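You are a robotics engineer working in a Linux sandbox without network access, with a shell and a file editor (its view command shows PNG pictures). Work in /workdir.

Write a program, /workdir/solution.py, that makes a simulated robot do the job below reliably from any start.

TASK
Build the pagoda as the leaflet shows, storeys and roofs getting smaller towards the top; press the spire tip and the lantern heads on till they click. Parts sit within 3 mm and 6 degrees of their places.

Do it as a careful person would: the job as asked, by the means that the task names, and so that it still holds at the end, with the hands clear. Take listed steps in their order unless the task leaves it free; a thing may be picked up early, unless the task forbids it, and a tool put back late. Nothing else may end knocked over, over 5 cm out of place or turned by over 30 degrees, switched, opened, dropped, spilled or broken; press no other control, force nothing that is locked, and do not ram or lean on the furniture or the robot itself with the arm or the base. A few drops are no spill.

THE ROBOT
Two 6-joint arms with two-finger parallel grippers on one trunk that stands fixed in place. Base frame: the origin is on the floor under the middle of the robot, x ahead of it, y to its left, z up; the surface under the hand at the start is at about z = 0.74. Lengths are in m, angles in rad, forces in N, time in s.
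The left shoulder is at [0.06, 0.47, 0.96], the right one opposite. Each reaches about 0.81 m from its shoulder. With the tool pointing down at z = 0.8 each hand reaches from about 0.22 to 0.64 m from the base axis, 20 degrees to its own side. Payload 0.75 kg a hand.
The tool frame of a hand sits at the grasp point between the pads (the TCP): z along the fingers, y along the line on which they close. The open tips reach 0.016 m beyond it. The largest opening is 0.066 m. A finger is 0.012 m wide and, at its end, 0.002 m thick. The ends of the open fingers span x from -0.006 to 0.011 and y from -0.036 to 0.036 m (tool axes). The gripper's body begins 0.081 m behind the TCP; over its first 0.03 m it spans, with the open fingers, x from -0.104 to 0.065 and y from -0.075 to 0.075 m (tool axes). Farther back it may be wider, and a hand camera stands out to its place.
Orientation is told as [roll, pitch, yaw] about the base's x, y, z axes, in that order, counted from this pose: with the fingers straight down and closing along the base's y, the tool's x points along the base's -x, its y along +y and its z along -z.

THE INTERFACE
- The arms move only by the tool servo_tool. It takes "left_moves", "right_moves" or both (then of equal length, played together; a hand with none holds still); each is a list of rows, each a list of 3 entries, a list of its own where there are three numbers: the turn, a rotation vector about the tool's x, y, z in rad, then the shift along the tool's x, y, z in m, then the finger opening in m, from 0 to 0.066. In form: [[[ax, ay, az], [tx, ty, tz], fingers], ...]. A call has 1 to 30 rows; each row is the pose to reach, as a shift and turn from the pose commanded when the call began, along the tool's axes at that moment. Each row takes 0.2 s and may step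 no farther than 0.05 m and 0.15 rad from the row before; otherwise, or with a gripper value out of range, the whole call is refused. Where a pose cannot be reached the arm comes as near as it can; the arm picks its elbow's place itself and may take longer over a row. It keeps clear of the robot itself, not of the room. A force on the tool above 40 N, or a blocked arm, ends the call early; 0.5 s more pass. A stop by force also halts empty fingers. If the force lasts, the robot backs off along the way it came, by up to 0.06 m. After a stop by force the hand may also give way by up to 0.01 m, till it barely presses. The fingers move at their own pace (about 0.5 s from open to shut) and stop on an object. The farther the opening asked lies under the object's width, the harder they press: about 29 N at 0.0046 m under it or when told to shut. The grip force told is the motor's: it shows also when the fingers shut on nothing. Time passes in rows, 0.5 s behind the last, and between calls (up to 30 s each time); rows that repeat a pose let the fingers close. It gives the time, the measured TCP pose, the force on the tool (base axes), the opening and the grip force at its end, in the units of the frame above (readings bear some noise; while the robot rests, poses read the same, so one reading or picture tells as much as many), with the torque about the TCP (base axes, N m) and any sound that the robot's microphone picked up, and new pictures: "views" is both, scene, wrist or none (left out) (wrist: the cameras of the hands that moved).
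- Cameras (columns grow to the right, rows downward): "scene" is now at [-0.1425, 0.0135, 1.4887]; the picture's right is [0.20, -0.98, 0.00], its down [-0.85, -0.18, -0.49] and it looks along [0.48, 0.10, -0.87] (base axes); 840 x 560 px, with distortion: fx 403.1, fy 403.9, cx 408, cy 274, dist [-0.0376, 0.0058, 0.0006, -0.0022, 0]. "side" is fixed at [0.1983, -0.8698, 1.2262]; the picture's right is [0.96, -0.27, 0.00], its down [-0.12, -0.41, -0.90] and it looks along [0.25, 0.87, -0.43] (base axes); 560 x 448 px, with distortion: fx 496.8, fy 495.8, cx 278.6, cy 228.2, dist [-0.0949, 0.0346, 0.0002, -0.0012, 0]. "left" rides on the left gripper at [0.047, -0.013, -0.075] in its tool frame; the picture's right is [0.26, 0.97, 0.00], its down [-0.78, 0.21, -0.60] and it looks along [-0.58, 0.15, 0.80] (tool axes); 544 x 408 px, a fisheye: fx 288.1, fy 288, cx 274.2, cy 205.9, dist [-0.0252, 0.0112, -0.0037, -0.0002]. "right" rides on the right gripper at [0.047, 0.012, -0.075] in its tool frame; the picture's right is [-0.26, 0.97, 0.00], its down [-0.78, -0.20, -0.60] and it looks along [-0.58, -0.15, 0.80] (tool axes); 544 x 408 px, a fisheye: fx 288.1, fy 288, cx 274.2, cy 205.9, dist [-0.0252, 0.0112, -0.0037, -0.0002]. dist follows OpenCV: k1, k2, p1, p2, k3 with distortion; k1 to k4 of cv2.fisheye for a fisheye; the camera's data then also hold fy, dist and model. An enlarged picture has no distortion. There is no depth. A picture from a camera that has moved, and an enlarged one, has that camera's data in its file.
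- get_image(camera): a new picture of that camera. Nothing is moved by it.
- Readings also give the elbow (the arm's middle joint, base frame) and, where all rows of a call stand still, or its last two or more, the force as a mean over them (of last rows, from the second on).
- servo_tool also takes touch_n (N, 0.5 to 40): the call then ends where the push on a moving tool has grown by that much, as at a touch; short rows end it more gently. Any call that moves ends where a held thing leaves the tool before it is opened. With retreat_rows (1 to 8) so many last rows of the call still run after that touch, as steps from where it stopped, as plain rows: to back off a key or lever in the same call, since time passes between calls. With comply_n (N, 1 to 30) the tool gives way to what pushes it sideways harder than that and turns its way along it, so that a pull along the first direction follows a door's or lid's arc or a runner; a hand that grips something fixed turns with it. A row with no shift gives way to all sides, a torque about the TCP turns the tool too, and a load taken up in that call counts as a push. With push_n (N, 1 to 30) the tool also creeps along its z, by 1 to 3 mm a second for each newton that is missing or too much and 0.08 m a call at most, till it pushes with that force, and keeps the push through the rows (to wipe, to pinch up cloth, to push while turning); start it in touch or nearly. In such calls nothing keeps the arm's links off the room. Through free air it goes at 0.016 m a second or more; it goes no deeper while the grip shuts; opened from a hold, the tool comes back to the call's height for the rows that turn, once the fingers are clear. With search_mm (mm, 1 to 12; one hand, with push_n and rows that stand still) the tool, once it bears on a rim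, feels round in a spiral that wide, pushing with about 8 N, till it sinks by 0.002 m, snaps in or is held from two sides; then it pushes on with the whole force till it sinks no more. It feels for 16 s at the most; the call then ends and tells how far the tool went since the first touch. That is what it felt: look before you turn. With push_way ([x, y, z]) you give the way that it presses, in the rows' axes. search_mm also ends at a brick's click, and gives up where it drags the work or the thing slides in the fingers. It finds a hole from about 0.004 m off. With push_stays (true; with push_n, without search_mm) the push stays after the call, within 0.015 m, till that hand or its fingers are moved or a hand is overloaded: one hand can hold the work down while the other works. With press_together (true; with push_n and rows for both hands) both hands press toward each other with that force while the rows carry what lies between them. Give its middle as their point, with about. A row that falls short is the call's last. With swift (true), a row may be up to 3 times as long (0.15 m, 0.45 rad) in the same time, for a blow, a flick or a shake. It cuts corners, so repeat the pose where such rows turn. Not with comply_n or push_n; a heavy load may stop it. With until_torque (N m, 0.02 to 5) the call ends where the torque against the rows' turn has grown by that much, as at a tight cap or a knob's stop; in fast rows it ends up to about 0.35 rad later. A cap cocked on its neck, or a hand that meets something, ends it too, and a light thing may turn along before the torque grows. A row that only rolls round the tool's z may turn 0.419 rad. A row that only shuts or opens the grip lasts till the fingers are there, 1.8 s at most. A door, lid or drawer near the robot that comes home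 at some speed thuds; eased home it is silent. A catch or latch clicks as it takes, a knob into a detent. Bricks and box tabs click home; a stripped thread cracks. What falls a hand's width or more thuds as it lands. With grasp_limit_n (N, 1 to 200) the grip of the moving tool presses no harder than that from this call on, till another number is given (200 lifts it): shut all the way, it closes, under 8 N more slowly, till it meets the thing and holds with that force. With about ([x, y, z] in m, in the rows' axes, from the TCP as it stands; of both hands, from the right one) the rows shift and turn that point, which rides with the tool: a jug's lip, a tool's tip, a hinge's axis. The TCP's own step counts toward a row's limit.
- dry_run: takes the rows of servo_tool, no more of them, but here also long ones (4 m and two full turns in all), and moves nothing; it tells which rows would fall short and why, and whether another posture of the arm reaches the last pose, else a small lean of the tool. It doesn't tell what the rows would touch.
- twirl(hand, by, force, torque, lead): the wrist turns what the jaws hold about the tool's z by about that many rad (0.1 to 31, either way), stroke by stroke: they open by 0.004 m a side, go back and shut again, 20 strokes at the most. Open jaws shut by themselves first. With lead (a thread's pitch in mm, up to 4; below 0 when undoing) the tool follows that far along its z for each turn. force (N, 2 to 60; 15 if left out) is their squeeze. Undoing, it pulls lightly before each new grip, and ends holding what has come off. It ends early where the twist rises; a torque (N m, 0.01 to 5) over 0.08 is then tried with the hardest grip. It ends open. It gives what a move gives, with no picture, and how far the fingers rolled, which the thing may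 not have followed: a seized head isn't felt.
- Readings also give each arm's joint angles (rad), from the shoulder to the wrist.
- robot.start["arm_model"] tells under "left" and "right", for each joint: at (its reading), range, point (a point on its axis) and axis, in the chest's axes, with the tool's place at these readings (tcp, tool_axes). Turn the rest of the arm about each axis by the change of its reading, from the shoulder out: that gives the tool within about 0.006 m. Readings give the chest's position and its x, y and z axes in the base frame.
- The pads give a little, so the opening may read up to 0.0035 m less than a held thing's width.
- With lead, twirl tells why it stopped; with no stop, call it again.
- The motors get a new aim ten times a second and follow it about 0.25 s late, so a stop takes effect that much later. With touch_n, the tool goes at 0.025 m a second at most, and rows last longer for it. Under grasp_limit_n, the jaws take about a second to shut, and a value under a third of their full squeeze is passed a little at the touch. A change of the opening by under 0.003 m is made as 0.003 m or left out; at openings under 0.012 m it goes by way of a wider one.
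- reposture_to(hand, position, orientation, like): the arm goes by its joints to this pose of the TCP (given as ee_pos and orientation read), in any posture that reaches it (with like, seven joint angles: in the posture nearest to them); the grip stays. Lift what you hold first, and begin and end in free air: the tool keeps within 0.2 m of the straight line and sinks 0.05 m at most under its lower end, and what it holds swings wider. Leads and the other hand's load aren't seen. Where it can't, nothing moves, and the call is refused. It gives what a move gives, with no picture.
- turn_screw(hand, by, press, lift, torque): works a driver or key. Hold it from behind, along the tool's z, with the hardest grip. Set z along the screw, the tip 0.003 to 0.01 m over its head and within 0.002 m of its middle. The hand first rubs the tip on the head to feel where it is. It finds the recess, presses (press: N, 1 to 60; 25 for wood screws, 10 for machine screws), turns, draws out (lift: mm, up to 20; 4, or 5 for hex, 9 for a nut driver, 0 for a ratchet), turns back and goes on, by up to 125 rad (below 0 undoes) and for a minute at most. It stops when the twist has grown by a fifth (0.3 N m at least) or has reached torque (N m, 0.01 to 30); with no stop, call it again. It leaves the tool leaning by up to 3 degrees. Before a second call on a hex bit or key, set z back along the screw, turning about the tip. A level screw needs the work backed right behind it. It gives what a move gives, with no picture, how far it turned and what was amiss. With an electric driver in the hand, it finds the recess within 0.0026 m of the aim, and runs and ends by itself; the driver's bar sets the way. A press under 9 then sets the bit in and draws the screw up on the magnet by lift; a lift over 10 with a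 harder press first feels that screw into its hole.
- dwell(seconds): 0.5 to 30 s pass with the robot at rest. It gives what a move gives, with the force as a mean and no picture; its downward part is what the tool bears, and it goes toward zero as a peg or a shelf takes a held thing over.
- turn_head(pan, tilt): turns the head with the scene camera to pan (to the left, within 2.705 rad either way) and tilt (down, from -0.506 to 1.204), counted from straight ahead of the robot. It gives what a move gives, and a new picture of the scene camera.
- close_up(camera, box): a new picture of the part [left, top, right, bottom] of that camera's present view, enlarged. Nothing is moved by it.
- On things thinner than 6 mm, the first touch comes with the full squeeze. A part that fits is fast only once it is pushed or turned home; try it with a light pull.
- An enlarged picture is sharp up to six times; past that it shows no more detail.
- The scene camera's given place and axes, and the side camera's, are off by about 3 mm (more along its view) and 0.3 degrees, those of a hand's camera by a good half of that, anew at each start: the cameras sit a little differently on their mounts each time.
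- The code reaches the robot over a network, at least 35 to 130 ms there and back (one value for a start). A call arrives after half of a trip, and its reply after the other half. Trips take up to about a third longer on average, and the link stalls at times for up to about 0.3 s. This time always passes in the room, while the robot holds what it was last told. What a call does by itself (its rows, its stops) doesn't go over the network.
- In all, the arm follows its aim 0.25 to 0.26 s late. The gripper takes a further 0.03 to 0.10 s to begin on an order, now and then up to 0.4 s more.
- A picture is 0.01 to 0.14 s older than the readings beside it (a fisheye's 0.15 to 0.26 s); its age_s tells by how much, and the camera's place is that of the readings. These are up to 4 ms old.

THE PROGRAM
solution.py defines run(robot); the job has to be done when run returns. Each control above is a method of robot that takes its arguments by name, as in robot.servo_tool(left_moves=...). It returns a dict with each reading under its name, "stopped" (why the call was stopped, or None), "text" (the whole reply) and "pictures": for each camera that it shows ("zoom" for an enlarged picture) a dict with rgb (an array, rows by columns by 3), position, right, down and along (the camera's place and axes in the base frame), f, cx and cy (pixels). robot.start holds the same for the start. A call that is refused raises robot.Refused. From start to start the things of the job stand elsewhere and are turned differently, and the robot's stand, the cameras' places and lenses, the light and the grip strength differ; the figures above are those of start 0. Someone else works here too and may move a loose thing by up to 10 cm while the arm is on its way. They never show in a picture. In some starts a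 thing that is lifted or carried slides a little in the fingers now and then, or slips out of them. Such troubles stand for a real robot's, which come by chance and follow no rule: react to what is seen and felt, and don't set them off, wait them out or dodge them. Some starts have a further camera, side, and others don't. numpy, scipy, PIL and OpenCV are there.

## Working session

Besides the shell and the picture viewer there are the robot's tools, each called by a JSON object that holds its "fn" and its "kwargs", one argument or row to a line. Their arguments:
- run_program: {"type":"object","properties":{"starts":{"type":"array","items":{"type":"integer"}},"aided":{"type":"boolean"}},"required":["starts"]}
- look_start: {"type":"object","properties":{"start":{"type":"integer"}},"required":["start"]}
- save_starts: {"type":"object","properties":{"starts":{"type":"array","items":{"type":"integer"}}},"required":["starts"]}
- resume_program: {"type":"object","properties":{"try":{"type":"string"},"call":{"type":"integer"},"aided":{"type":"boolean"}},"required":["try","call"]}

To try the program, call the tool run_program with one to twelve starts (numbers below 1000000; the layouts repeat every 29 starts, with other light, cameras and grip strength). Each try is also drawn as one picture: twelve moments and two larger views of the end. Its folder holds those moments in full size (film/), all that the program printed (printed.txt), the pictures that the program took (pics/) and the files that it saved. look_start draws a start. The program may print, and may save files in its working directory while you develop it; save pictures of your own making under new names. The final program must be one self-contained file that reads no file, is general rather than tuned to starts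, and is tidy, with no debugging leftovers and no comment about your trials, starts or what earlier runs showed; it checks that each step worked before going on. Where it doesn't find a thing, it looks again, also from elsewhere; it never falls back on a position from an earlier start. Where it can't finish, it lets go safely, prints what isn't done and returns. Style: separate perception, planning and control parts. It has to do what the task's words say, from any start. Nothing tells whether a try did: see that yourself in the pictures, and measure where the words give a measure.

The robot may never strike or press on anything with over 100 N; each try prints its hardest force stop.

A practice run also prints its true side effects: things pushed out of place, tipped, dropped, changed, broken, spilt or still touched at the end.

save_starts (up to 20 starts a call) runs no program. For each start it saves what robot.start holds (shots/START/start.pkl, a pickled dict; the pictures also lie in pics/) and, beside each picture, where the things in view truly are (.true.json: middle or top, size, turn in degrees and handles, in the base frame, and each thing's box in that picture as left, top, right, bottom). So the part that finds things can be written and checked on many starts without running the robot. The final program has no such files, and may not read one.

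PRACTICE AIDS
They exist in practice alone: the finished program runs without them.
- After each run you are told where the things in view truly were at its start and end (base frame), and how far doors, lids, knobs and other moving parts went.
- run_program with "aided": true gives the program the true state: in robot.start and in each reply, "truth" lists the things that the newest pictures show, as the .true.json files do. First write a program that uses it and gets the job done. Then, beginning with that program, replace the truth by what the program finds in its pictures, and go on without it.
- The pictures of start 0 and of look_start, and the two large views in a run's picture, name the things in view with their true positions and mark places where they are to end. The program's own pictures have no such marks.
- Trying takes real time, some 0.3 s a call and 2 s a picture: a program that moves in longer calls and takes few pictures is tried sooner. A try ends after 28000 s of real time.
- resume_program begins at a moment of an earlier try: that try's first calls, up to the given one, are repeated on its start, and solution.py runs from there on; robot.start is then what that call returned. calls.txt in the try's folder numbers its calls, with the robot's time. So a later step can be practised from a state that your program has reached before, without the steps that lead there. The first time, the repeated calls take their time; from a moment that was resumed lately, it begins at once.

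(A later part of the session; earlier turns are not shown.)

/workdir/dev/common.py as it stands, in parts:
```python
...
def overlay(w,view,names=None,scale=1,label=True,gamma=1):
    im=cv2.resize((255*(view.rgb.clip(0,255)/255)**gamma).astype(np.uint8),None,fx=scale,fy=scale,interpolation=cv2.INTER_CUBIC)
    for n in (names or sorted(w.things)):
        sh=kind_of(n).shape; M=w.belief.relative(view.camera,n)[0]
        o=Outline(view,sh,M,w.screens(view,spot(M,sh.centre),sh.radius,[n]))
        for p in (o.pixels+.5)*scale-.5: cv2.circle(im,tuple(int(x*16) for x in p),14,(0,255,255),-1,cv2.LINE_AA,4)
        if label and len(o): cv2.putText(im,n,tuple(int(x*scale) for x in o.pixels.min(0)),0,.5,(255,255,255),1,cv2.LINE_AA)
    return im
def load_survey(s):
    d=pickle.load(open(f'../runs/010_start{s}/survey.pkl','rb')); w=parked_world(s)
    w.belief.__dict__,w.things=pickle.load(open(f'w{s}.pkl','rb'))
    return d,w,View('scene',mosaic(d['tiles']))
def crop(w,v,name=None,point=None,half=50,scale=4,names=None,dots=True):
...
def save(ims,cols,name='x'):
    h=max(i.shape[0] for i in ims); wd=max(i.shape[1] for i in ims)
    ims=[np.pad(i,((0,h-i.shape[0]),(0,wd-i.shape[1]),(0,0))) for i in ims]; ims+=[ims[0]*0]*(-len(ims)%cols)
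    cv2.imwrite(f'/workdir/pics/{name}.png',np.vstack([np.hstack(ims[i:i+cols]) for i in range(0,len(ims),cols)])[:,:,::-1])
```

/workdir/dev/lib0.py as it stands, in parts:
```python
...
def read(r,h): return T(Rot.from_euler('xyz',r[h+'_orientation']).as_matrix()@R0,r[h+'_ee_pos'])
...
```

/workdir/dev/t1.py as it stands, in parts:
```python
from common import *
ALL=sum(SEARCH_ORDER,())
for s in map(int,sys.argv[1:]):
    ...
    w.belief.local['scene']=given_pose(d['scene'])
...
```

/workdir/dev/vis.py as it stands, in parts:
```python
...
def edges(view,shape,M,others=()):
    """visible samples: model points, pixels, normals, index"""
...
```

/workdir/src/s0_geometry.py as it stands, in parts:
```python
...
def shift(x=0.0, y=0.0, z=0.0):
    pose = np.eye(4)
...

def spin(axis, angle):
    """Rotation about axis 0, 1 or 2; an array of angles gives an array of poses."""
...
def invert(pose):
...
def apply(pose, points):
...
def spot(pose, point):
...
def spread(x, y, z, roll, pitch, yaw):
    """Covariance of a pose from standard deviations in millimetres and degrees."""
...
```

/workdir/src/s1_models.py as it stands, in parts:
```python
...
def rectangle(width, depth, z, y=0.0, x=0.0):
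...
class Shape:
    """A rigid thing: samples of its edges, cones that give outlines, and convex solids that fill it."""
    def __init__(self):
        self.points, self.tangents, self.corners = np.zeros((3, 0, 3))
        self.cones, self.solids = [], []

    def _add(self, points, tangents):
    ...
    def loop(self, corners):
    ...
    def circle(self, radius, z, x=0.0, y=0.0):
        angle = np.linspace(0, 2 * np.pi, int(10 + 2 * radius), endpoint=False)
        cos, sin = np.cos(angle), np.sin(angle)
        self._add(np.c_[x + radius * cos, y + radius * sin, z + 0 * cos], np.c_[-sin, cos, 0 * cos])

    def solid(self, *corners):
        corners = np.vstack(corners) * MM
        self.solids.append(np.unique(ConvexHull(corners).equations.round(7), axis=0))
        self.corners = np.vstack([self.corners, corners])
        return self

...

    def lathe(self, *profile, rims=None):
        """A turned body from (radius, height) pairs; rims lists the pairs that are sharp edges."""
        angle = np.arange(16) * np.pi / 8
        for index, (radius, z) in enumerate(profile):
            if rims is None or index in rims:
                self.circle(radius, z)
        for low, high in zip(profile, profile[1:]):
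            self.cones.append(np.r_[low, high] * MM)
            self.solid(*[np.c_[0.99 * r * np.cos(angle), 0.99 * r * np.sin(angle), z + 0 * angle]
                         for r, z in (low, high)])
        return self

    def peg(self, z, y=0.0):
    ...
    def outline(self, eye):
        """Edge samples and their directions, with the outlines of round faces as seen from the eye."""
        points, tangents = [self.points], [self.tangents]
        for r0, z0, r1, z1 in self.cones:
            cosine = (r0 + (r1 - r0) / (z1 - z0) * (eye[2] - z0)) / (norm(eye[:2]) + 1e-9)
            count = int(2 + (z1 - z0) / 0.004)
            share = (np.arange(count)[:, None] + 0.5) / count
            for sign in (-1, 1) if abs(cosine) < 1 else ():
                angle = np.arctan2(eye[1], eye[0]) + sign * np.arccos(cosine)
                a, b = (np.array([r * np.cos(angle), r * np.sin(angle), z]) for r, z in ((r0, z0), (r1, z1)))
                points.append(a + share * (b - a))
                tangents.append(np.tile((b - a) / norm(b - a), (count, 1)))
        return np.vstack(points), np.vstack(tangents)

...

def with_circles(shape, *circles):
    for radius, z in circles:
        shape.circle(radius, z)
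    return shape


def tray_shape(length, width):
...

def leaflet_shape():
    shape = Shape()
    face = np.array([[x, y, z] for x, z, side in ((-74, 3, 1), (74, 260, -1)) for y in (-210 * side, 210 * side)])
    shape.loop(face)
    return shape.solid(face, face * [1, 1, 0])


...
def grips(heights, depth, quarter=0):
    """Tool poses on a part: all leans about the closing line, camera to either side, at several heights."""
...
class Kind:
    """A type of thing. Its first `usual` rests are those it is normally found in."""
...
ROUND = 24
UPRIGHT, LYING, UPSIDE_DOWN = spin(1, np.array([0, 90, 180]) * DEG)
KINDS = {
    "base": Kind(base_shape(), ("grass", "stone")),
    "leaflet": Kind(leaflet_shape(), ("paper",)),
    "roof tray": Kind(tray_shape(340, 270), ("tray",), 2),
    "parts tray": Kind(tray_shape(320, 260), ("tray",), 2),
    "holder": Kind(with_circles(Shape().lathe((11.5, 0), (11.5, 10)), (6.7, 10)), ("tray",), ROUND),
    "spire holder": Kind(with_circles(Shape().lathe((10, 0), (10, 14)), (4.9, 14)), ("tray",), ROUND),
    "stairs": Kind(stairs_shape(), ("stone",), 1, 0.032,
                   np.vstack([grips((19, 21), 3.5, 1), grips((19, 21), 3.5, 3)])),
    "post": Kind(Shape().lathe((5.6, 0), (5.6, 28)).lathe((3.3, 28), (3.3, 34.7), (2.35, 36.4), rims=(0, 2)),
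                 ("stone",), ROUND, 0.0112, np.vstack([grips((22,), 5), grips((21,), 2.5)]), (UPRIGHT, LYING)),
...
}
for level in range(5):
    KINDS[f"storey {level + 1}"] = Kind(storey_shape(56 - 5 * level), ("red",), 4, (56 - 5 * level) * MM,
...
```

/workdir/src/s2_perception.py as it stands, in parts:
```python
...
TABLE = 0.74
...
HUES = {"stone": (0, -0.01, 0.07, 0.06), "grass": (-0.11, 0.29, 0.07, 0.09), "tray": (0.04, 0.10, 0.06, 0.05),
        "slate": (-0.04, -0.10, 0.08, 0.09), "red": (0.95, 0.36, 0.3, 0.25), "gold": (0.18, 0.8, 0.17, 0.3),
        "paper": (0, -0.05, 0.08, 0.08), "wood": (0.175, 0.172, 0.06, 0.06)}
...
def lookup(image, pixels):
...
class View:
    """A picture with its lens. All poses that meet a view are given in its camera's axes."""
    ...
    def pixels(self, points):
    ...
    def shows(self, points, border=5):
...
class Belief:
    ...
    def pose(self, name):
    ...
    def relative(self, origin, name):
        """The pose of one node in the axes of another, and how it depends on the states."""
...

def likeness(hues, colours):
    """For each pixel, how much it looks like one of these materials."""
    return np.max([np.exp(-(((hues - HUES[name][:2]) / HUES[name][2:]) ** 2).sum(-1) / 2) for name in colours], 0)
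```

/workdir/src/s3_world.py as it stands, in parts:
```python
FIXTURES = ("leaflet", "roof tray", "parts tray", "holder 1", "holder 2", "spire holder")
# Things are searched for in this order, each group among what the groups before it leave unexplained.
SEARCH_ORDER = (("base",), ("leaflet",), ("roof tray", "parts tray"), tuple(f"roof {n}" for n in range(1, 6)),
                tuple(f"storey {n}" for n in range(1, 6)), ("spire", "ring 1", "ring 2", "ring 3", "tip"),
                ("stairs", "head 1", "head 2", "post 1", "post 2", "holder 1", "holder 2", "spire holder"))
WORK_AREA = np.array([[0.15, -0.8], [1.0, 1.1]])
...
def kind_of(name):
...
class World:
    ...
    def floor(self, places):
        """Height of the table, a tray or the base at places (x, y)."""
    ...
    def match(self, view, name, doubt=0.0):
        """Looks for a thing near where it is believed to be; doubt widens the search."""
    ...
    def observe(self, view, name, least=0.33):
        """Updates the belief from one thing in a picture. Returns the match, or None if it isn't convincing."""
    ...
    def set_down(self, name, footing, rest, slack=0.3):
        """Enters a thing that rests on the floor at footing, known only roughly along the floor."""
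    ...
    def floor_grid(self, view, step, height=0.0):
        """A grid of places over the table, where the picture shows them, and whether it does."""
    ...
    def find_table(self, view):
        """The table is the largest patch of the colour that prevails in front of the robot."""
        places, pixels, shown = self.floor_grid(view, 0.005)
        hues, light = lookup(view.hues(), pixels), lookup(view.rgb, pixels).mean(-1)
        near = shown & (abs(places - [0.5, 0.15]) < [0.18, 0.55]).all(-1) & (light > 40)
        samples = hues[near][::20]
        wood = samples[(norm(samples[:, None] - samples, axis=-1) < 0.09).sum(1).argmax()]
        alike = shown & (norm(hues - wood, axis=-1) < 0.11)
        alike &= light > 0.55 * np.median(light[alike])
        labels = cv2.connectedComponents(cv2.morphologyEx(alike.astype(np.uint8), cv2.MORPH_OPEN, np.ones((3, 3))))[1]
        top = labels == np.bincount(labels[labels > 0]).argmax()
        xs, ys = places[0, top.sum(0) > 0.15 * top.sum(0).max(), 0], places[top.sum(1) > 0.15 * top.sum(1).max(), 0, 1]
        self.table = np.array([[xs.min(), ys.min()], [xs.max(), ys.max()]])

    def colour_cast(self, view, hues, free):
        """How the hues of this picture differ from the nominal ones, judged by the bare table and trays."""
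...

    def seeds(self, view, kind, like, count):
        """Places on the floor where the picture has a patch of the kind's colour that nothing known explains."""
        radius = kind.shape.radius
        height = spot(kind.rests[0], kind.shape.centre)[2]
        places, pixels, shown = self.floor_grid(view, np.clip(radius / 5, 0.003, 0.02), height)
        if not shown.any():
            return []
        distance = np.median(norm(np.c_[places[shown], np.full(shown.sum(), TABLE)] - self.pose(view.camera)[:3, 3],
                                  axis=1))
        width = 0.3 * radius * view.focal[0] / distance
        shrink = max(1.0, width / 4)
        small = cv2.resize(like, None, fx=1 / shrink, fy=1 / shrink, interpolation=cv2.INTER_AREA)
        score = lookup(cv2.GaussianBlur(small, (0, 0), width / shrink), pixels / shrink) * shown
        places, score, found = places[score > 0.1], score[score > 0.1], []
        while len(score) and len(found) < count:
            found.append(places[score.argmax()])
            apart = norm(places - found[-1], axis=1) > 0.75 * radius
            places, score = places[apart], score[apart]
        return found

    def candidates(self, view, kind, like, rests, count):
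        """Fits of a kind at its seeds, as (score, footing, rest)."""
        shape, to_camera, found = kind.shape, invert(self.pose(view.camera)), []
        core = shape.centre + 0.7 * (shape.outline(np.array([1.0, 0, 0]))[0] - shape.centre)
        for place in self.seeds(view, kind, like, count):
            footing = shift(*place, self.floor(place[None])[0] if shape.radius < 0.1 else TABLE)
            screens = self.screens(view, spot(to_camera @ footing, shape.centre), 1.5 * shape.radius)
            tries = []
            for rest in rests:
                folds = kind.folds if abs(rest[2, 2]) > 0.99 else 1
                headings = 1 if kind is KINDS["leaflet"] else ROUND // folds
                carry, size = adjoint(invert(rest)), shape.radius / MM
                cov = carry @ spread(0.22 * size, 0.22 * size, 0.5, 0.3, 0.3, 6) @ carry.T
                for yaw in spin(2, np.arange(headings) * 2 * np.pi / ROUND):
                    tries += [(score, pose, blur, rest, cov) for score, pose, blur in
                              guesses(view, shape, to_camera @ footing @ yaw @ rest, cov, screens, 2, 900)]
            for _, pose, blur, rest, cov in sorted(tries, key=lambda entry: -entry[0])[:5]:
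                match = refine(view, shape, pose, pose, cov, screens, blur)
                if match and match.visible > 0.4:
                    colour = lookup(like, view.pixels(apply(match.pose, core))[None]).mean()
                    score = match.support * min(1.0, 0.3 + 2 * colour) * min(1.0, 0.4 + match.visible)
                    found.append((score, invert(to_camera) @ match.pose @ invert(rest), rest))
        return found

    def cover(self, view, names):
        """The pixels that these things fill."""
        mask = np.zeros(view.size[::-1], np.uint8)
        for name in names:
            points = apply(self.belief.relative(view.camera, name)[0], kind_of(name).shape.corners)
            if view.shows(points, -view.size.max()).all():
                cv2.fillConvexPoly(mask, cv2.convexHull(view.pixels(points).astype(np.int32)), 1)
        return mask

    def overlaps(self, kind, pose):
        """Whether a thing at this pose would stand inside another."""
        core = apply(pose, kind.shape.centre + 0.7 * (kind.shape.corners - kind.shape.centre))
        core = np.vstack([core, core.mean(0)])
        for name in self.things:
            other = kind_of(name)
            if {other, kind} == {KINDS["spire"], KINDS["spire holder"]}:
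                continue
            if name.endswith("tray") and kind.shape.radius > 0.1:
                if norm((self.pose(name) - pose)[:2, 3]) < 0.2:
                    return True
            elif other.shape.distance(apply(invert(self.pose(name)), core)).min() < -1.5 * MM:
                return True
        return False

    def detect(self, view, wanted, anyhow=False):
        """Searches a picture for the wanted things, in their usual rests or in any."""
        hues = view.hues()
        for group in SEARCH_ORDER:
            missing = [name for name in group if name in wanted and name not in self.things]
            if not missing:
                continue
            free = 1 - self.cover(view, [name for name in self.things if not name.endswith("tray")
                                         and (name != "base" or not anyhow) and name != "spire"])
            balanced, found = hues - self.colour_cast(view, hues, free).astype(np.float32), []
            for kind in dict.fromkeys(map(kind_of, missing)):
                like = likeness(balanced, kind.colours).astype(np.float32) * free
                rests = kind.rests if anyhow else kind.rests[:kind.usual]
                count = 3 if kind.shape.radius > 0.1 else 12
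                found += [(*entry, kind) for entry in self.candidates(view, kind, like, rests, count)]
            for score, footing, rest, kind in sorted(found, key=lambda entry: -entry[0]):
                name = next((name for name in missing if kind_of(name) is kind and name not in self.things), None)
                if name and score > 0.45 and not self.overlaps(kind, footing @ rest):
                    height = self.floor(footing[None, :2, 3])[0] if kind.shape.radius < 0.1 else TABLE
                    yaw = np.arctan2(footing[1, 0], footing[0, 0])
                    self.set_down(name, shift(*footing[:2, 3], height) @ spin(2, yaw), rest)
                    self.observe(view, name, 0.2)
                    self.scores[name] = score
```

```bash
cd /workdir; python - <<'E'
p='src/s1_models.py'; s=open(p).read()
s=s.replace('''    def lathe(self, *profile, rims=None):
        """A turned body from (radius, height) pairs; rims lists the pairs that are sharp edges."""
        angle = np.arange(16) * np.pi / 8
        for index, (radius, z) in enumerate(profile):
            if rims is None or index in rims:
                self.circle(radius, z)
        for low, high in zip(profile, profile[1:]):
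            self.cones.append(np.r_[low, high] * MM)
            self.solid(*[np.c_[0.99 * r * np.cos(angle), 0.99 * r * np.sin(angle), z + 0 * angle]
                         for r, z in (low, high)])
        return self
''','''    def lathe(self, *profile, rims=None, x=0.0, y=0.0):
        """A turned body from (radius, height) pairs; rims lists the pairs that are sharp edges."""
        angle = np.arange(16) * np.pi / 8
        for index, (radius, z) in enumerate(profile):
            if rims is None or index in rims:
                self.circle(radius, z, x, y)
        for low, high in zip(profile, profile[1:]):
            self.cones.append(np.r_[low, high, x, y] * MM)
            self.solid(*[np.c_[x + 0.99 * r * np.cos(angle), y + 0.99 * r * np.sin(angle), z + 0 * angle]
                         for r, z in (low, high)])
        return self
''')
s=s.replace('''        for r0, z0, r1, z1 in self.cones:
            cosine = (r0 + (r1 - r0) / (z1 - z0) * (eye[2] - z0)) / (norm(eye[:2]) + 1e-9)''','''        for r0, z0, r1, z1, x, y in self.cones:
            cosine = (r0 + (r1 - r0) / (z1 - z0) * (eye[2] - z0)) / (norm(eye[:2] - [x, y]) + 1e-9)''')
s=s.replace('''                angle = np.arctan2(eye[1], eye[0]) + sign * np.arccos(cosine)
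                a, b = (np.array([r * np.cos(angle), r * np.sin(angle), z]) for r, z in ((r0, z0), (r1, z1)))''','''                angle = np.arctan2(eye[1] - y, eye[0] - x) + sign * np.arccos(cosine)
                a, b = (np.array([x + r * np.cos(angle), y + r * np.sin(angle), z]) for r, z in ((r0, z0), (r1, z1)))''')
s=s.replace('''        self._add(np.c_[x + radius * cos, y + radius * sin, z + 0 * cos], np.c_[-sin, cos, 0 * cos])
''','''        self._add(np.c_[x + radius * cos, y + radius * sin, z + 0 * cos], np.c_[-sin, cos, 0 * cos])
        return self
''')
a=s.index('def with_circles'); b=s.index('def leaflet_shape')
s=s[:a]+'''def tray_shape(length, width, holders=()):
    shape = Shape().solid(rectangle(length, width, 0), rectangle(length, width, 6))
    for inset, z in ((0, 0), (0, 9.6), (7, 9.6), (7, 6)):
        shape.loop(rectangle(length - inset, width - inset, z))
    for sign in (-1, 1):
        shape.solid(*[rectangle(length, 3.5, z, y=sign * (width - 3.5) / 2) for z in (6, 9.6)])
        shape.solid(*[rectangle(3.5, width, z, x=sign * (length - 3.5) / 2) for z in (6, 9.6)])
    for x, y, radius, bore, top in holders:
        shape.lathe((radius, 6), (radius, top), x=x, y=y).circle(bore, top, x, y)
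    return shape


'''+s[b:]
a=s.index('    "parts tray": Kind'); b=s.index('    "stairs": Kind')
s=s[:a]+'''    "parts tray": Kind(tray_shape(320, 260, ((-115, -35, 12, 6.8, 15), (-115, 20, 12, 6.8, 15),
                                             (30, -90, 10, 4.9, 20))), ("tray",)),
'''+s[b:]
a=s.index('    "post": Kind'); b=s.index('for level in range(5)')
s=s[:a]+'''    "post": Kind(Shape().lathe((6, 0), (6, 30)).lathe((3.5, 30), (3.5, 37.2), (2.5, 39), rims=(0, 2)),
                 ("stone",), ROUND, 0.012, np.vstack([grips((24,), 5), grips((23,), 2.5)]), (UPRIGHT, LYING)),
    "head": Kind(Shape().lathe((10.45, 0), (10.45, 12.2), rims=(0,)).circle(10.7, 5.1).circle(10.7, 9.6)
                 .lathe((12.4, 12.2), (2.95, 19), (1.95, 23)), ("stone", "gold"), ROUND, 0.0248,
                 grips((8, 10, 12), 5), (UPRIGHT, spin(1, 81 * DEG), spin(1, 133 * DEG))),
    "spire": Kind(Shape().lathe((2.8, 0), (3.95, 1.8), (3.95, 60.2), (2.8, 62), rims=(0, 3)), ("gold",), ROUND,
                  0.0079, np.vstack([grips((28, 50), 6), grips((36,), 2.5)]), (UPRIGHT, LYING)),
    "ring": Kind(Shape().lathe((11.3, 0), (11.3, 12)).circle(4.33, 0).circle(4.33, 12).circle(11.3, 5).circle(11.3, 7),
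                 ("gold",), ROUND, 0.0226, grips((6.3, 8, 9.5), 3.5), (UPRIGHT, LYING)),
    "tip": Kind(Shape().lathe((8.65, 0), (8.65, 13), (3.3, 20), (0.5, 26.5), rims=(0, 1)).circle(4, 0),
                ("gold",), ROUND, 0.0173, grips((7.5,), 4), (LYING, UPRIGHT), 2),
}
'''+s[b:]
open(p,'w').write(s)

p='src/s3_world.py'; s=open(p).read()
s=s.replace('FIXTURES = ("leaflet", "roof tray", "parts tray", "holder 1", "holder 2", "spire holder")','FIXTURES = ("leaflet", "roof tray", "parts tray")')
s=s.replace('''("stairs", "head 1", "head 2", "post 1", "post 2", "holder 1", "holder 2", "spire holder"))''','''("stairs", "head 1", "head 2", "post 1", "post 2"))''')
s=s.replace("top.sum(0) > 0.15 * top.sum(0).max()","top.sum(0) > 0.1 * top.sum(0).max()").replace("top.sum(1) > 0.15 * top.sum(1).max()","top.sum(1) > 0.1 * top.sum(1).max()")
s=s.replace('''            if {other, kind} == {KINDS["spire"], KINDS["spire holder"]}:
                continue
            if name.endswith("tray") and kind.shape.radius > 0.1:
                if norm((self.pose(name) - pose)[:2, 3]) < 0.2:
                    return True
''','''            if name.endswith("tray"):
                if "tray" in kind.colours and norm((self.pose(name) - pose)[:2, 3]) < 0.2:
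                    return True
''')
a=s.index('    def detect')
s=s[:a]+'''    def detect_group(self, view, hues, missing, anyhow):
        """Enters the best fits for the missing things of one group; tells whether there was any."""
        free = 1 - self.cover(view, [name for name in self.things if not name.endswith("tray")
                                     and (name != "base" or not anyhow) and name != "spire"])
        balanced, found, before = hues - self.colour_cast(view, hues, free).astype(np.float32), [], len(self.things)
        for kind in dict.fromkeys(map(kind_of, missing)):
            like = likeness(balanced, kind.colours).astype(np.float32) * free
            count = 3 if kind.shape.radius > 0.1 else 8 + len(missing)
            found += [(*entry, kind) for entry in
                      self.candidates(view, kind, like, kind.rests if anyhow else kind.rests[:kind.usual], count)]
        for score, footing, rest, kind in sorted(found, key=lambda entry: -entry[0]):
            name = next((name for name in missing if kind_of(name) is kind and name not in self.things), None)
            if name and score > max(0.45, 0.72 * max(entry[0] for entry in found)) and not self.overlaps(kind, footing @ rest):
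                height = self.floor(footing[None, :2, 3])[0] if kind.shape.radius < 0.1 else TABLE
                yaw = np.arctan2(footing[1, 0], footing[0, 0])
                self.set_down(name, shift(*footing[:2, 3], height) @ spin(2, yaw), rest)
                self.observe(view, name, 0.2)
                self.scores[name] = score
        return len(self.things) > before

    def detect(self, view, wanted, anyhow=False):
        """Searches a picture for the wanted things, in their usual rests or in any."""
        hues = view.hues()
        for group in SEARCH_ORDER:
            while missing := [name for name in group if name in wanted and name not in self.things]:
                if not self.detect_group(view, hues, missing, anyhow):
                    break
'''
open(p,'w').write(s)
E
python --version; cd dev; export OMP_NUM_THREADS=1 OPENBLAS_NUM_THREADS=1; python t1.py 1 3 5 8 9 > o1.txt & python t1.py 12 14 24 26 28; wait; cat o1.txt
```

```text
Python 3.13.15
12 23.9 [ 0.23  -0.375  0.995  0.93 ] missing [] {'roof tray': 0.61}
14 23.1 [ 0.24  -0.48   0.995  0.815] missing [] {}
24 25.7 [ 0.215 -0.48   0.995  0.575] missing [] {'roof tray': 0.66, 'head 2': 0.7}
26 23.1 [ 0.245 -0.48   0.995  0.82 ] missing [] {'storey 5': 0.49}
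28 24.4 [ 0.29  -0.575  0.995  0.71 ] missing ['post 2'] {'roof tray': 0.64, 'head 2': 0.72}
1 25.7 [ 0.225 -0.58   0.995  0.71 ] missing [] {}
3 24.4 [ 0.24  -0.52   0.995  0.77 ] missing ['storey 5', 'head 2'] {'roof tray': 0.71, 'spire': 0.71, 'tip': 0.66, 'post 2': 0.7}
5 24.7 [ 0.235 -0.525  0.995  0.76 ] missing ['storey 5'] {'tip': 0.65}
8 23.5 [ 0.215 -0.37   0.995  0.685] missing [] {}
9 24.0 [ 0.24  -0.525  0.995  0.765] missing [] {}
```

```bash
cd /workdir/dev; cat > t3.py <<'E'
from common import *
ims=[]
for s in (3,5,26,8):
    d,w,v=load_survey(s); t=[t for t in d['truth'] if t['name']=='fifth storey'][0]
    ims.append(crop(w,v,point=t['centre'],half=56))
d,w,v=load_survey(3); im=cv2.resize(overlay(w,v,label=False)[100:900,300:2092],None,fx=1,fy=1)
cv2.imwrite('../pics/x.png',np.vstack([np.hstack(ims),im])[:,:,::-1])
E
python t3.py
```

```text
(no output)
```

View /workdir/pics/x.png

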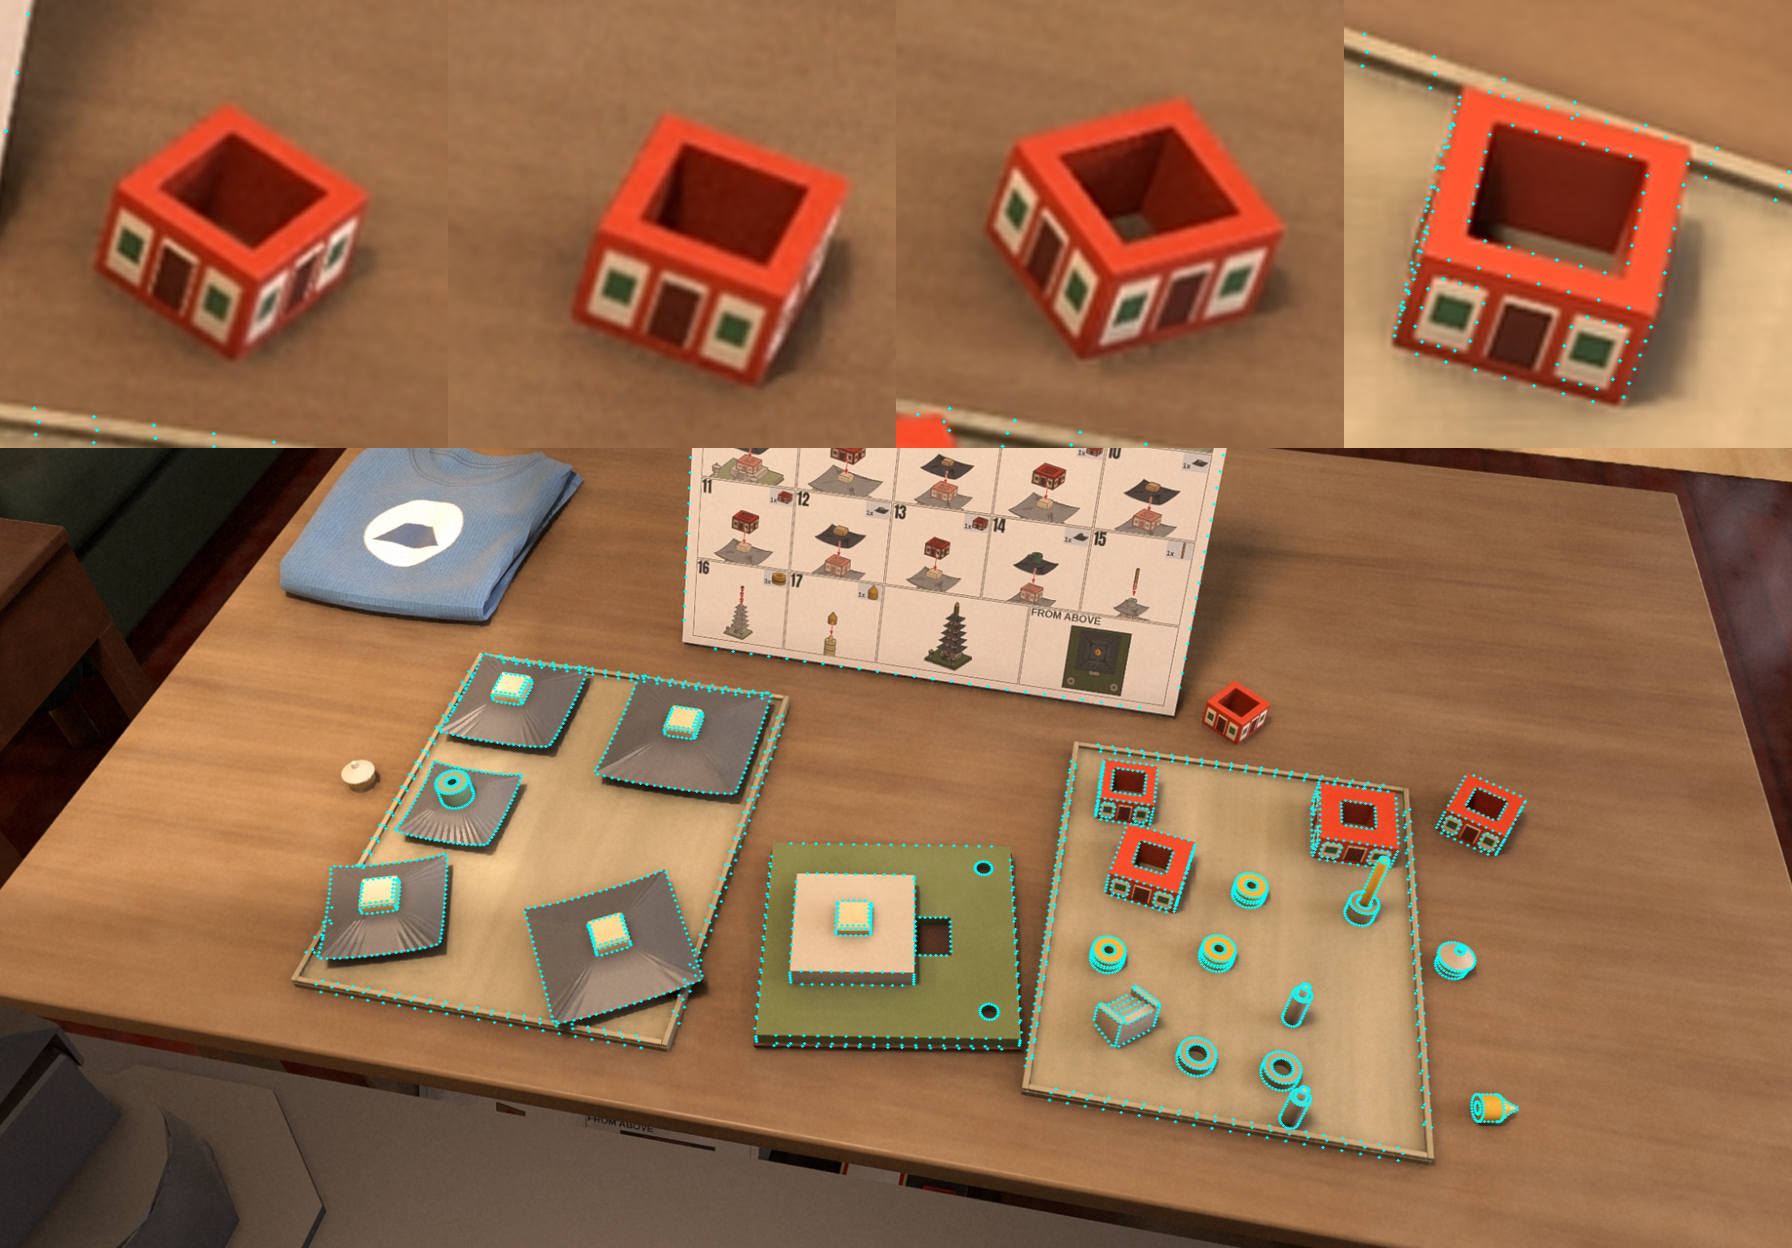

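```bash
cd /workdir; python - <<'E'
p='src/s3_world.py'; s=open(p).read()
s=s.replace("width = 0.3 * radius * view.focal[0] / distance","width = 0.4 * radius * view.focal[0] / distance")
s=s.replace("def candidates(self, view, kind, like, rests, count):","def candidates(self, view, kind, like, rests, count, draws):")
s=s.replace("spread(0.22 * size, 0.22 * size, 0.5, 0.3, 0.3, 6)","spread(0.24 * size, 0.24 * size, 0.5, 0.3, 0.3, 5)")
s=s.replace("cov, screens, 2, 900)]","cov, screens, 2, draws)]")
a=s.index('    def detect_group')
s=s[:a]+'''    def detect_group(self, view, hues, missing, effort):
        """Enters the best fits for the missing things of one group; tells whether there was any."""
        free = 1 - self.cover(view, [name for name in self.things if not name.endswith("tray")
                                     and (name != "base" or effort < 2) and name != "spire"])
        balanced, found, before = hues - self.colour_cast(view, hues, free).astype(np.float32), [], len(self.things)
        for kind in dict.fromkeys(map(kind_of, missing)):
            like = likeness(balanced, kind.colours, 1.5 if effort else 1.0).astype(np.float32) * free
            rests = kind.rests if effort == 2 else kind.rests[:kind.usual]
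            count = (3 if kind.shape.radius > 0.1 else 8 + len(missing)) * (2 if effort else 1)
            found += [(*entry, kind) for entry in self.candidates(view, kind, like, rests, count,
                                                                  3000 if effort == 1 else 1000)]
        found.sort(key=lambda entry: -entry[0])
        least = 0.45 if effort else 0.6
        for score, footing, rest, kind in found:
            name = next((name for name in missing if kind_of(name) is kind and name not in self.things), None)
            if name and score > least and not self.overlaps(kind, footing @ rest):
                height = self.floor(footing[None, :2, 3])[0] if kind.shape.radius < 0.1 else TABLE
                yaw = np.arctan2(footing[1, 0], footing[0, 0])
                self.set_down(name, shift(*footing[:2, 3], height) @ spin(2, yaw), rest)
                self.observe(view, name, 0.2)
                least = max(least, 0.7 * score)
                self.scores[name] = score
        return len(self.things) > before

    def detect(self, view, wanted, efforts=(0, 1)):
        """Searches a picture for things. Effort 1 takes colours less strictly; effort 2 also tries all rests."""
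        hues = view.hues()
        for effort, group in itertools.product(efforts, SEARCH_ORDER):
            while missing := [name for name in group if name in wanted and name not in self.things]:
                if not self.detect_group(view, hues, missing, effort):
                    break
'''
open(p,'w').write(s)
p='src/s2_perception.py'; s=open(p).read()
a=s.index('def likeness')
s=s[:a]+'''def likeness(hues, colours, leeway):
    """For each pixel, how much it looks like one of these materials."""
    return np.max([np.exp(-(((hues - HUES[name][:2]) / HUES[name][2:] / leeway) ** 2).sum(-1) / 2)
                   for name in colours], 0)


'''
open(p,'w').write(s)
E
cd dev; export OMP_NUM_THREADS=1 OPENBLAS_NUM_THREADS=1; python t1.py 1 3 5 8 9 > o1.txt & python t1.py 12 14 24 26 28; wait; cat o1.txt
```

```text
12 26.8 [ 0.23  -0.375  0.995  0.93 ] missing [] {'spire': 0.71}
14 24.7 [ 0.24  -0.48   0.995  0.815] missing ['post 1', 'post 2'] {}
24 28.8 [ 0.215 -0.48   0.995  0.575] missing ['post 2'] {'roof tray': 0.69, 'head 2': 0.69}
26 26.3 [ 0.245 -0.48   0.995  0.82 ] missing ['post 2'] {'post 1': 0.72}
28 30.9 [ 0.29  -0.575  0.995  0.71 ] missing ['post 2'] {'roof tray': 0.67, 'roof 4': 0.68}
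1 25.3 [ 0.225 -0.58   0.995  0.71 ] missing ['post 2'] {}
3 27.9 [ 0.24  -0.52   0.995  0.77 ] missing ['head 2'] {'roof tray': 0.71, 'spire': 0.7, 'tip': 0.66, 'post 2': 0.69, 'storey 5': 0.46}
5 29.4 [ 0.235 -0.525  0.995  0.76 ] missing [] {'tip': 0.66}
8 29.8 [ 0.215 -0.37   0.995  0.685] missing [] {}
9 26.7 [ 0.24  -0.525  0.995  0.765] missing [] {}
```

```bash
cd /workdir/dev; cat > t6.py <<'E'
from common import *
def dbg(s,name,pos=None):
    d,w,v=load_survey(s); w.find_table(View('scene',d['scene'])); k=kind_of(name); hues=v.hues()
    if name in w.things: print('pose',w.pose(name)[:3,3],w.match(v,name)[0].support,w.match(v,name)[0].visible); w.things.discard(name)
    free=1-w.cover(v,[n for n in w.things if not n.endswith('tray') and n!='spire']); cast=w.colour_cast(v,hues,free)
    like=likeness(hues-cast.astype(np.float32),k.colours,1.5).astype(np.float32)*free
    print(s,name,'cast',cast); sd=w.seeds(v,k,like,18); print(np.array(sd).T)
    im=np.repeat((like*255).astype(np.uint8)[...,None],3,2)
    for p in sd: cv2.circle(im,tuple(v.pixels(spot(invert(w.pose('scene')),np.r_[p,.76])).astype(int)),12,(255,0,0),3)
    return cv2.resize(im[:1000],None,fx=.4,fy=.4,interpolation=cv2.INTER_AREA)
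save([dbg(3,'storey 5'),dbg(3,'head 2'),dbg(14,'post 1'),dbg(28,'post 2')],2)
E
python t6.py
```

```text
pose [0.312 0.792 0.74 ] 0.5023275 0.6742424242424242
3 storey 5 cast [0.172 0.233]
[[ 0.296  0.386  0.274  0.566  0.589  0.251  0.679  0.409  0.364  0.932  0.707  0.769  0.685  0.73   0.544  0.91   0.431  0.792]
 [ 0.764  0.764  0.764  0.764  0.764  0.764 -0.114  0.764  0.764  0.764  0.764  0.764  0.764  0.764  0.764  0.764  0.764  0.764]]
3 head 2 cast [0.172 0.233]
[[ 0.973  0.327  0.986  0.395  0.339  0.314  0.382  0.37   0.407  0.342  0.506  0.961  0.358  0.392  0.348  0.478  0.385  0.376]
 [ 0.601 -0.209  0.604 -0.216 -0.209 -0.209 -0.213 -0.213 -0.216 -0.191 -0.219  0.595 -0.209 -0.203 -0.219 -0.219 -0.225 -0.2  ]]
14 post 1 cast [0.138 0.218]
[[ 0.317  0.375  0.391  0.358  0.334  0.407  0.326  0.35   0.301  0.366  0.33   0.313  0.383  0.423  0.46   0.407  0.379  0.444]
 [-0.17  -0.178 -0.178 -0.178 -0.17  -0.186 -0.154 -0.162 -0.174 -0.162 -0.186 -0.186 -0.162 -0.186  0.494 -0.17  -0.146  0.49 ]]
28 post 2 cast [0.161 0.21 ]
[[ 0.367  0.384  0.4    0.351  0.416  0.412  0.372  0.388  0.355  0.335  0.433  0.828  0.404  0.429  0.465  0.367  0.372  0.339]
 [-0.274 -0.274 -0.274 -0.274 -0.278 -0.262 -0.258 -0.258 -0.258 -0.274 -0.278  0.557 -0.291 -0.262 -0.278 -0.242 -0.291 -0.258]]
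```

View /workdir/pics/x.png

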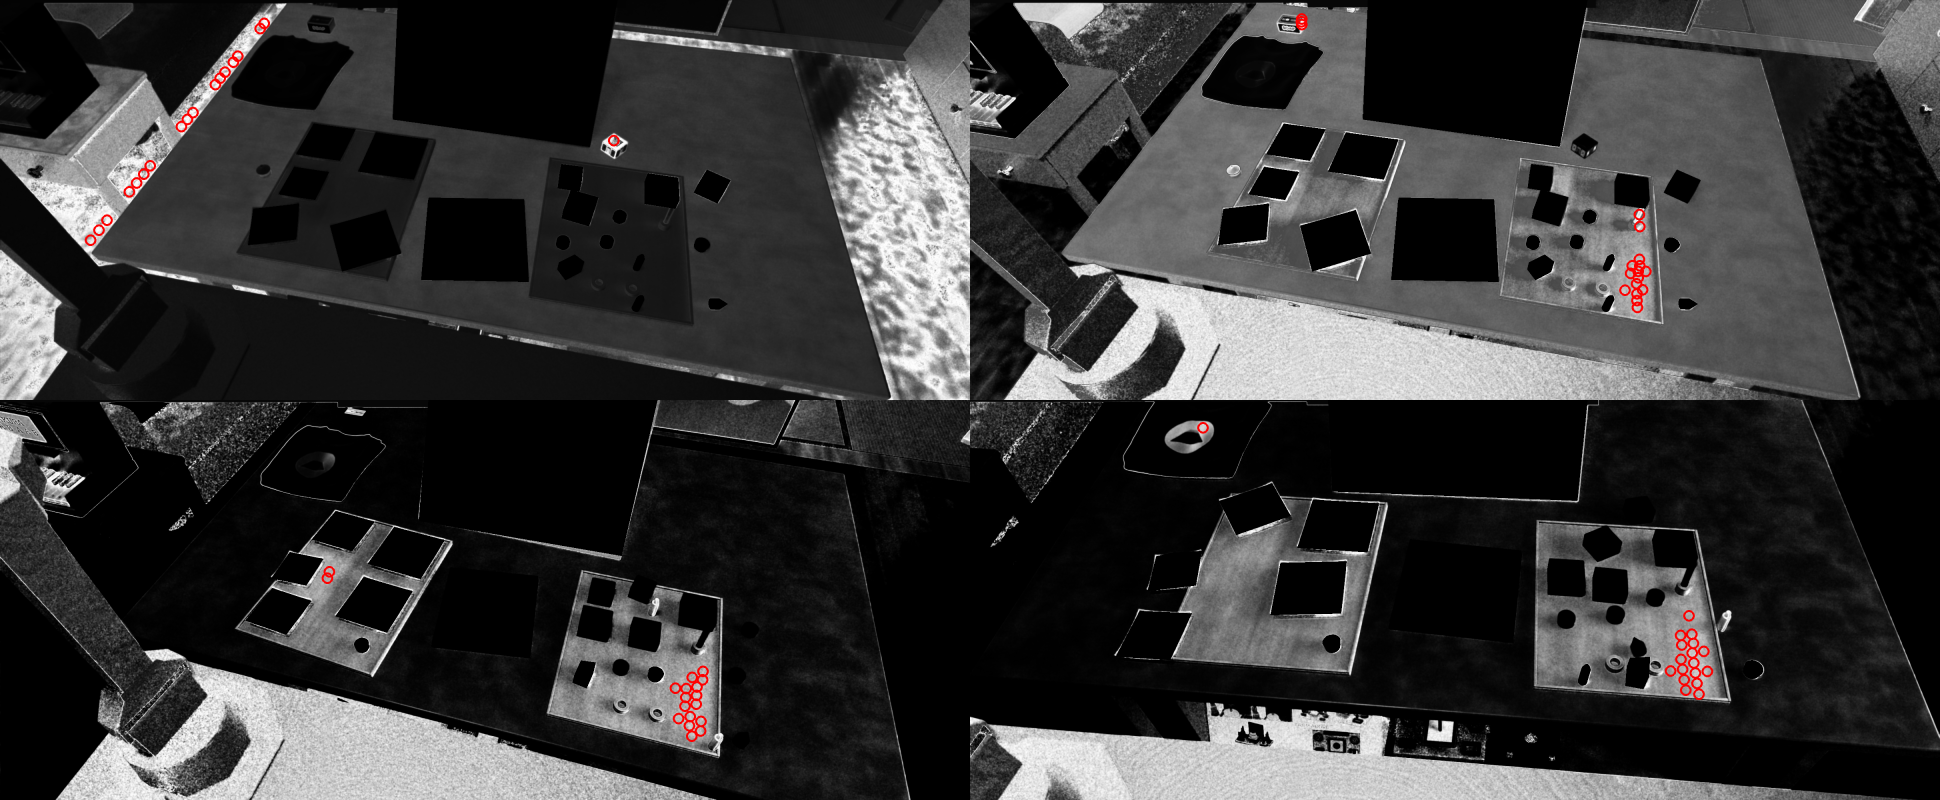

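```bash
cd /workdir/dev; cat > t6.py <<'E'
from common import *
d,w,v=load_survey(3); w.find_table(View('scene',d['scene'])); k=kind_of('storey 5'); w.things.discard('storey 5')
t=[t for t in d['truth'] if t['name']=='fifth storey'][0]; print(t['centre'],t['yaw'])
for n in ('first storey','pagoda base'): print([t['centre'] for t in d['truth'] if t['name']==n],w.pose('storey 1' if 'st' in n else 'base')[:3,3])
w.seeds=lambda *a:[np.array([.679,-.114])]
for sc,f,r in w.candidates(v,k,np.ones(v.size[::-1],np.float32),k.rests[:1],1,3000): print(sc,f[:3,3],np.degrees(np.arctan2(f[1,0],f[0,0])),w.overlaps(k,f@r))
E
python t6.py
```

```text
[0.674, -0.116, 0.752] 144.0
[[0.564, -0.206, 0.758]] [ 0.563 -0.206  0.746]
[[0.398, 0.116, 0.76]] [0.398 0.116 0.74 ]
0.8951741 [ 0.673 -0.116  0.74 ] 54.009785908656355 False
0.8962513 [ 0.673 -0.117  0.74 ] 53.898877998709814 False
0.8951185 [ 0.672 -0.116  0.741] 53.862280791393886 False
0.89293385 [ 0.672 -0.116  0.74 ] 54.09711171215587 False
0.88603616 [ 0.673 -0.116  0.74 ] 54.42788297248229 False
```

```bash
cd /workdir/dev; cat >> t6.py <<'E'
del w.seeds
hues=v.hues(); free=1-w.cover(v,[n for n in w.things if not n.endswith('tray') and n!='spire']); cast=w.colour_cast(v,hues,free)
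for lee in (1,1.5):
    like=likeness(hues-cast.astype(np.float32),k.colours,lee).astype(np.float32)*free
    print(np.array(w.seeds(v,k,like,9)).T)
    for sc,f,r in sorted(w.candidates(v,k,like,k.rests[:1],9,1000),key=lambda e:-e[0])[:3]: print(sc,f[:3,3])
p=v.pixels(spot(invert(w.pose('scene')),np.array([.674,-.116,.764]))).astype(int); print((hues-cast)[p[1]-20:p[1]+40:4,p[0]].T)
E
python t6.py | tail -n +9
```

```text
[[0.296 0.386 0.572 0.595 0.769 0.932 0.409 0.274 0.713]
 [0.764 0.764 0.764 0.764 0.764 0.764 0.764 0.764 0.764]]
0.34952974 [0.382 0.784 0.74 ]
0.3434614 [0.376 0.774 0.739]
0.29212713 [0.297 0.768 0.74 ]
[[ 0.296  0.386  0.274  0.566  0.589  0.251  0.679  0.409  0.364]
 [ 0.764  0.764  0.764  0.764  0.764  0.764 -0.114  0.764  0.764]]
0.89745784 [ 0.674 -0.117  0.739]
0.89509904 [ 0.672 -0.116  0.74 ]
0.89377916 [ 0.673 -0.116  0.74 ]
[[0.276 0.845 0.96  1.291 1.273 1.192 1.173 1.191 0.987 0.85  0.963 0.898 0.299 0.558 0.894]
 [0.208 0.268 0.262 0.923 0.868 0.719 0.668 0.663 0.545 0.244 0.339 0.447 0.141 0.238 0.415]]
```

```bash
cd /workdir; python - <<'E'
p='src/s3_world.py'; s=open(p).read()
s=s.replace('''        small = cv2.resize(like, None, fx=1 / shrink, fy=1 / shrink, interpolation=cv2.INTER_AREA)
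        score = lookup(cv2.GaussianBlur(small, (0, 0), width / shrink), pixels / shrink) * shown
        places, score, found = places[score > 0.1], score[score > 0.1], []
''','''        small = cv2.resize(np.dstack([like, free]), None, fx=1 / shrink, fy=1 / shrink, interpolation=cv2.INTER_AREA)
        near, around = (lookup(cv2.GaussianBlur(small, (0, 0), k * width / shrink), pixels / shrink) for k in (1, 3))
        score = shown * (near[..., 0] - (radius < 0.04) * near[..., 1] * around[..., 0] / (around[..., 1] + 0.01))
        places, score, found = places[score > 0.03], score[score > 0.03], []
''')
s=s.replace("def seeds(self, view, kind, like, count):","def seeds(self, view, kind, like, free, count):")
s=s.replace("def candidates(self, view, kind, like, rests, count, draws):","def candidates(self, view, kind, like, seeds, rests, draws):")
s=s.replace("for place in self.seeds(view, kind, like, count):","for place in seeds:")
s=s.replace('''            found += [(*entry, kind) for entry in self.candidates(view, kind, like, rests, count,
                                                                  3000 if effort == 1 else 1000)]''','''            seeds = self.seeds(view, kind, like, free, count)
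            found += [(*entry, kind) for entry in self.candidates(view, kind, like, seeds, rests,
                                                                  3000 if effort == 1 else 1000)]''')
s=s.replace('''        free = 1 - self.cover(view, [name for name in self.things if not name.endswith("tray")
                                     and (name != "base" or effort < 2) and name != "spire"])
''','''        free = self.unexplained(view, [name for name in self.things if not name.endswith("tray")
                                       and (name != "base" or effort < 2)])
''')
s=s.replace("likeness(balanced, kind.colours, 1.5 if effort else 1.0).astype(np.float32) * free","likeness(balanced, kind.colours, 1.5 if effort else 1.0).astype(np.float32) * free")
a=s.index('    def cover'); b=s.index('    def overlaps')
s=s[:a]+'''    def unexplained(self, view, names):
        """The pixels over the table that neither these things nor the hands fill."""
        mask = np.zeros(view.size[::-1], np.float32)

        def fill(points, value):
            points = points[view.shows(points, -view.size.max())]
            if len(points) > 2:
                cv2.fillConvexPoly(mask, cv2.convexHull(view.pixels(points).astype(np.int32)), value)

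        places = self.floor_grid(view, 0.01)[0].reshape(-1, 2)
        fill(apply(invert(self.pose(view.camera)), np.c_[places, np.full(len(places), TABLE)]), 1)
        shapes = [(kind_of(name).shape, name) for name in names] + [(self.hands[s], f"{s} hand") for s in SIDES]
        for shape, node in shapes:
            for corners in shape.pieces:
                fill(apply(self.belief.relative(view.camera, node)[0], corners), 0)
        return mask

'''+s[b:]
open(p,'w').write(s)
p='src/s2_perception.py'; s=open(p).read()
s=s.replace('"red": (0.95, 0.36, 0.3, 0.25)','"red": (1.0, 0.55, 0.28, 0.35)')
open(p,'w').write(s)
p='src/s1_models.py'; s=open(p).read()
s=s.replace("self.cones, self.solids = [], []","self.cones, self.solids, self.pieces = [], [], []")
s=s.replace('''        self.corners = np.vstack([self.corners, corners])
''','''        self.pieces.append(corners)
        self.corners = np.vstack(self.pieces)
''')
open(p,'w').write(s)
E
cd dev; export OMP_NUM_THREADS=1 OPENBLAS_NUM_THREADS=1; python t1.py 1 3 5 8 9 > o1.txt & python t1.py 12 14 24 26 28; wait; cat o1.txt
```

```text
12 28.6 [ 0.23  -0.375  0.995  0.93 ] missing [] {}
14 24.2 [ 0.24  -0.48   0.995  0.815] missing [] {}
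24 28.7 [ 0.215 -0.48   0.995  0.575] missing ['roof 5'] {'roof tray': 0.68, 'head 2': 0.7}
26 24.9 [ 0.245 -0.48   0.995  0.82 ] missing [] {'post 2': 0.72}
28 26.0 [ 0.29  -0.575  0.995  0.71 ] missing [] {'roof tray': 0.67, 'roof 4': 0.67, 'post 2': 0.7}
1 26.2 [ 0.225 -0.58   0.995  0.71 ] missing [] {}
3 23.8 [ 0.24  -0.52   0.995  0.77 ] missing [] {'roof tray': 0.71, 'spire': 0.7, 'tip': 0.66, 'post 2': 0.69}
5 24.8 [ 0.235 -0.525  0.995  0.76 ] missing [] {'tip': 0.66}
8 27.8 [ 0.215 -0.37   0.995  0.685] missing [] {}
9 25.2 [ 0.24  -0.525  0.995  0.765] missing [] {}
```

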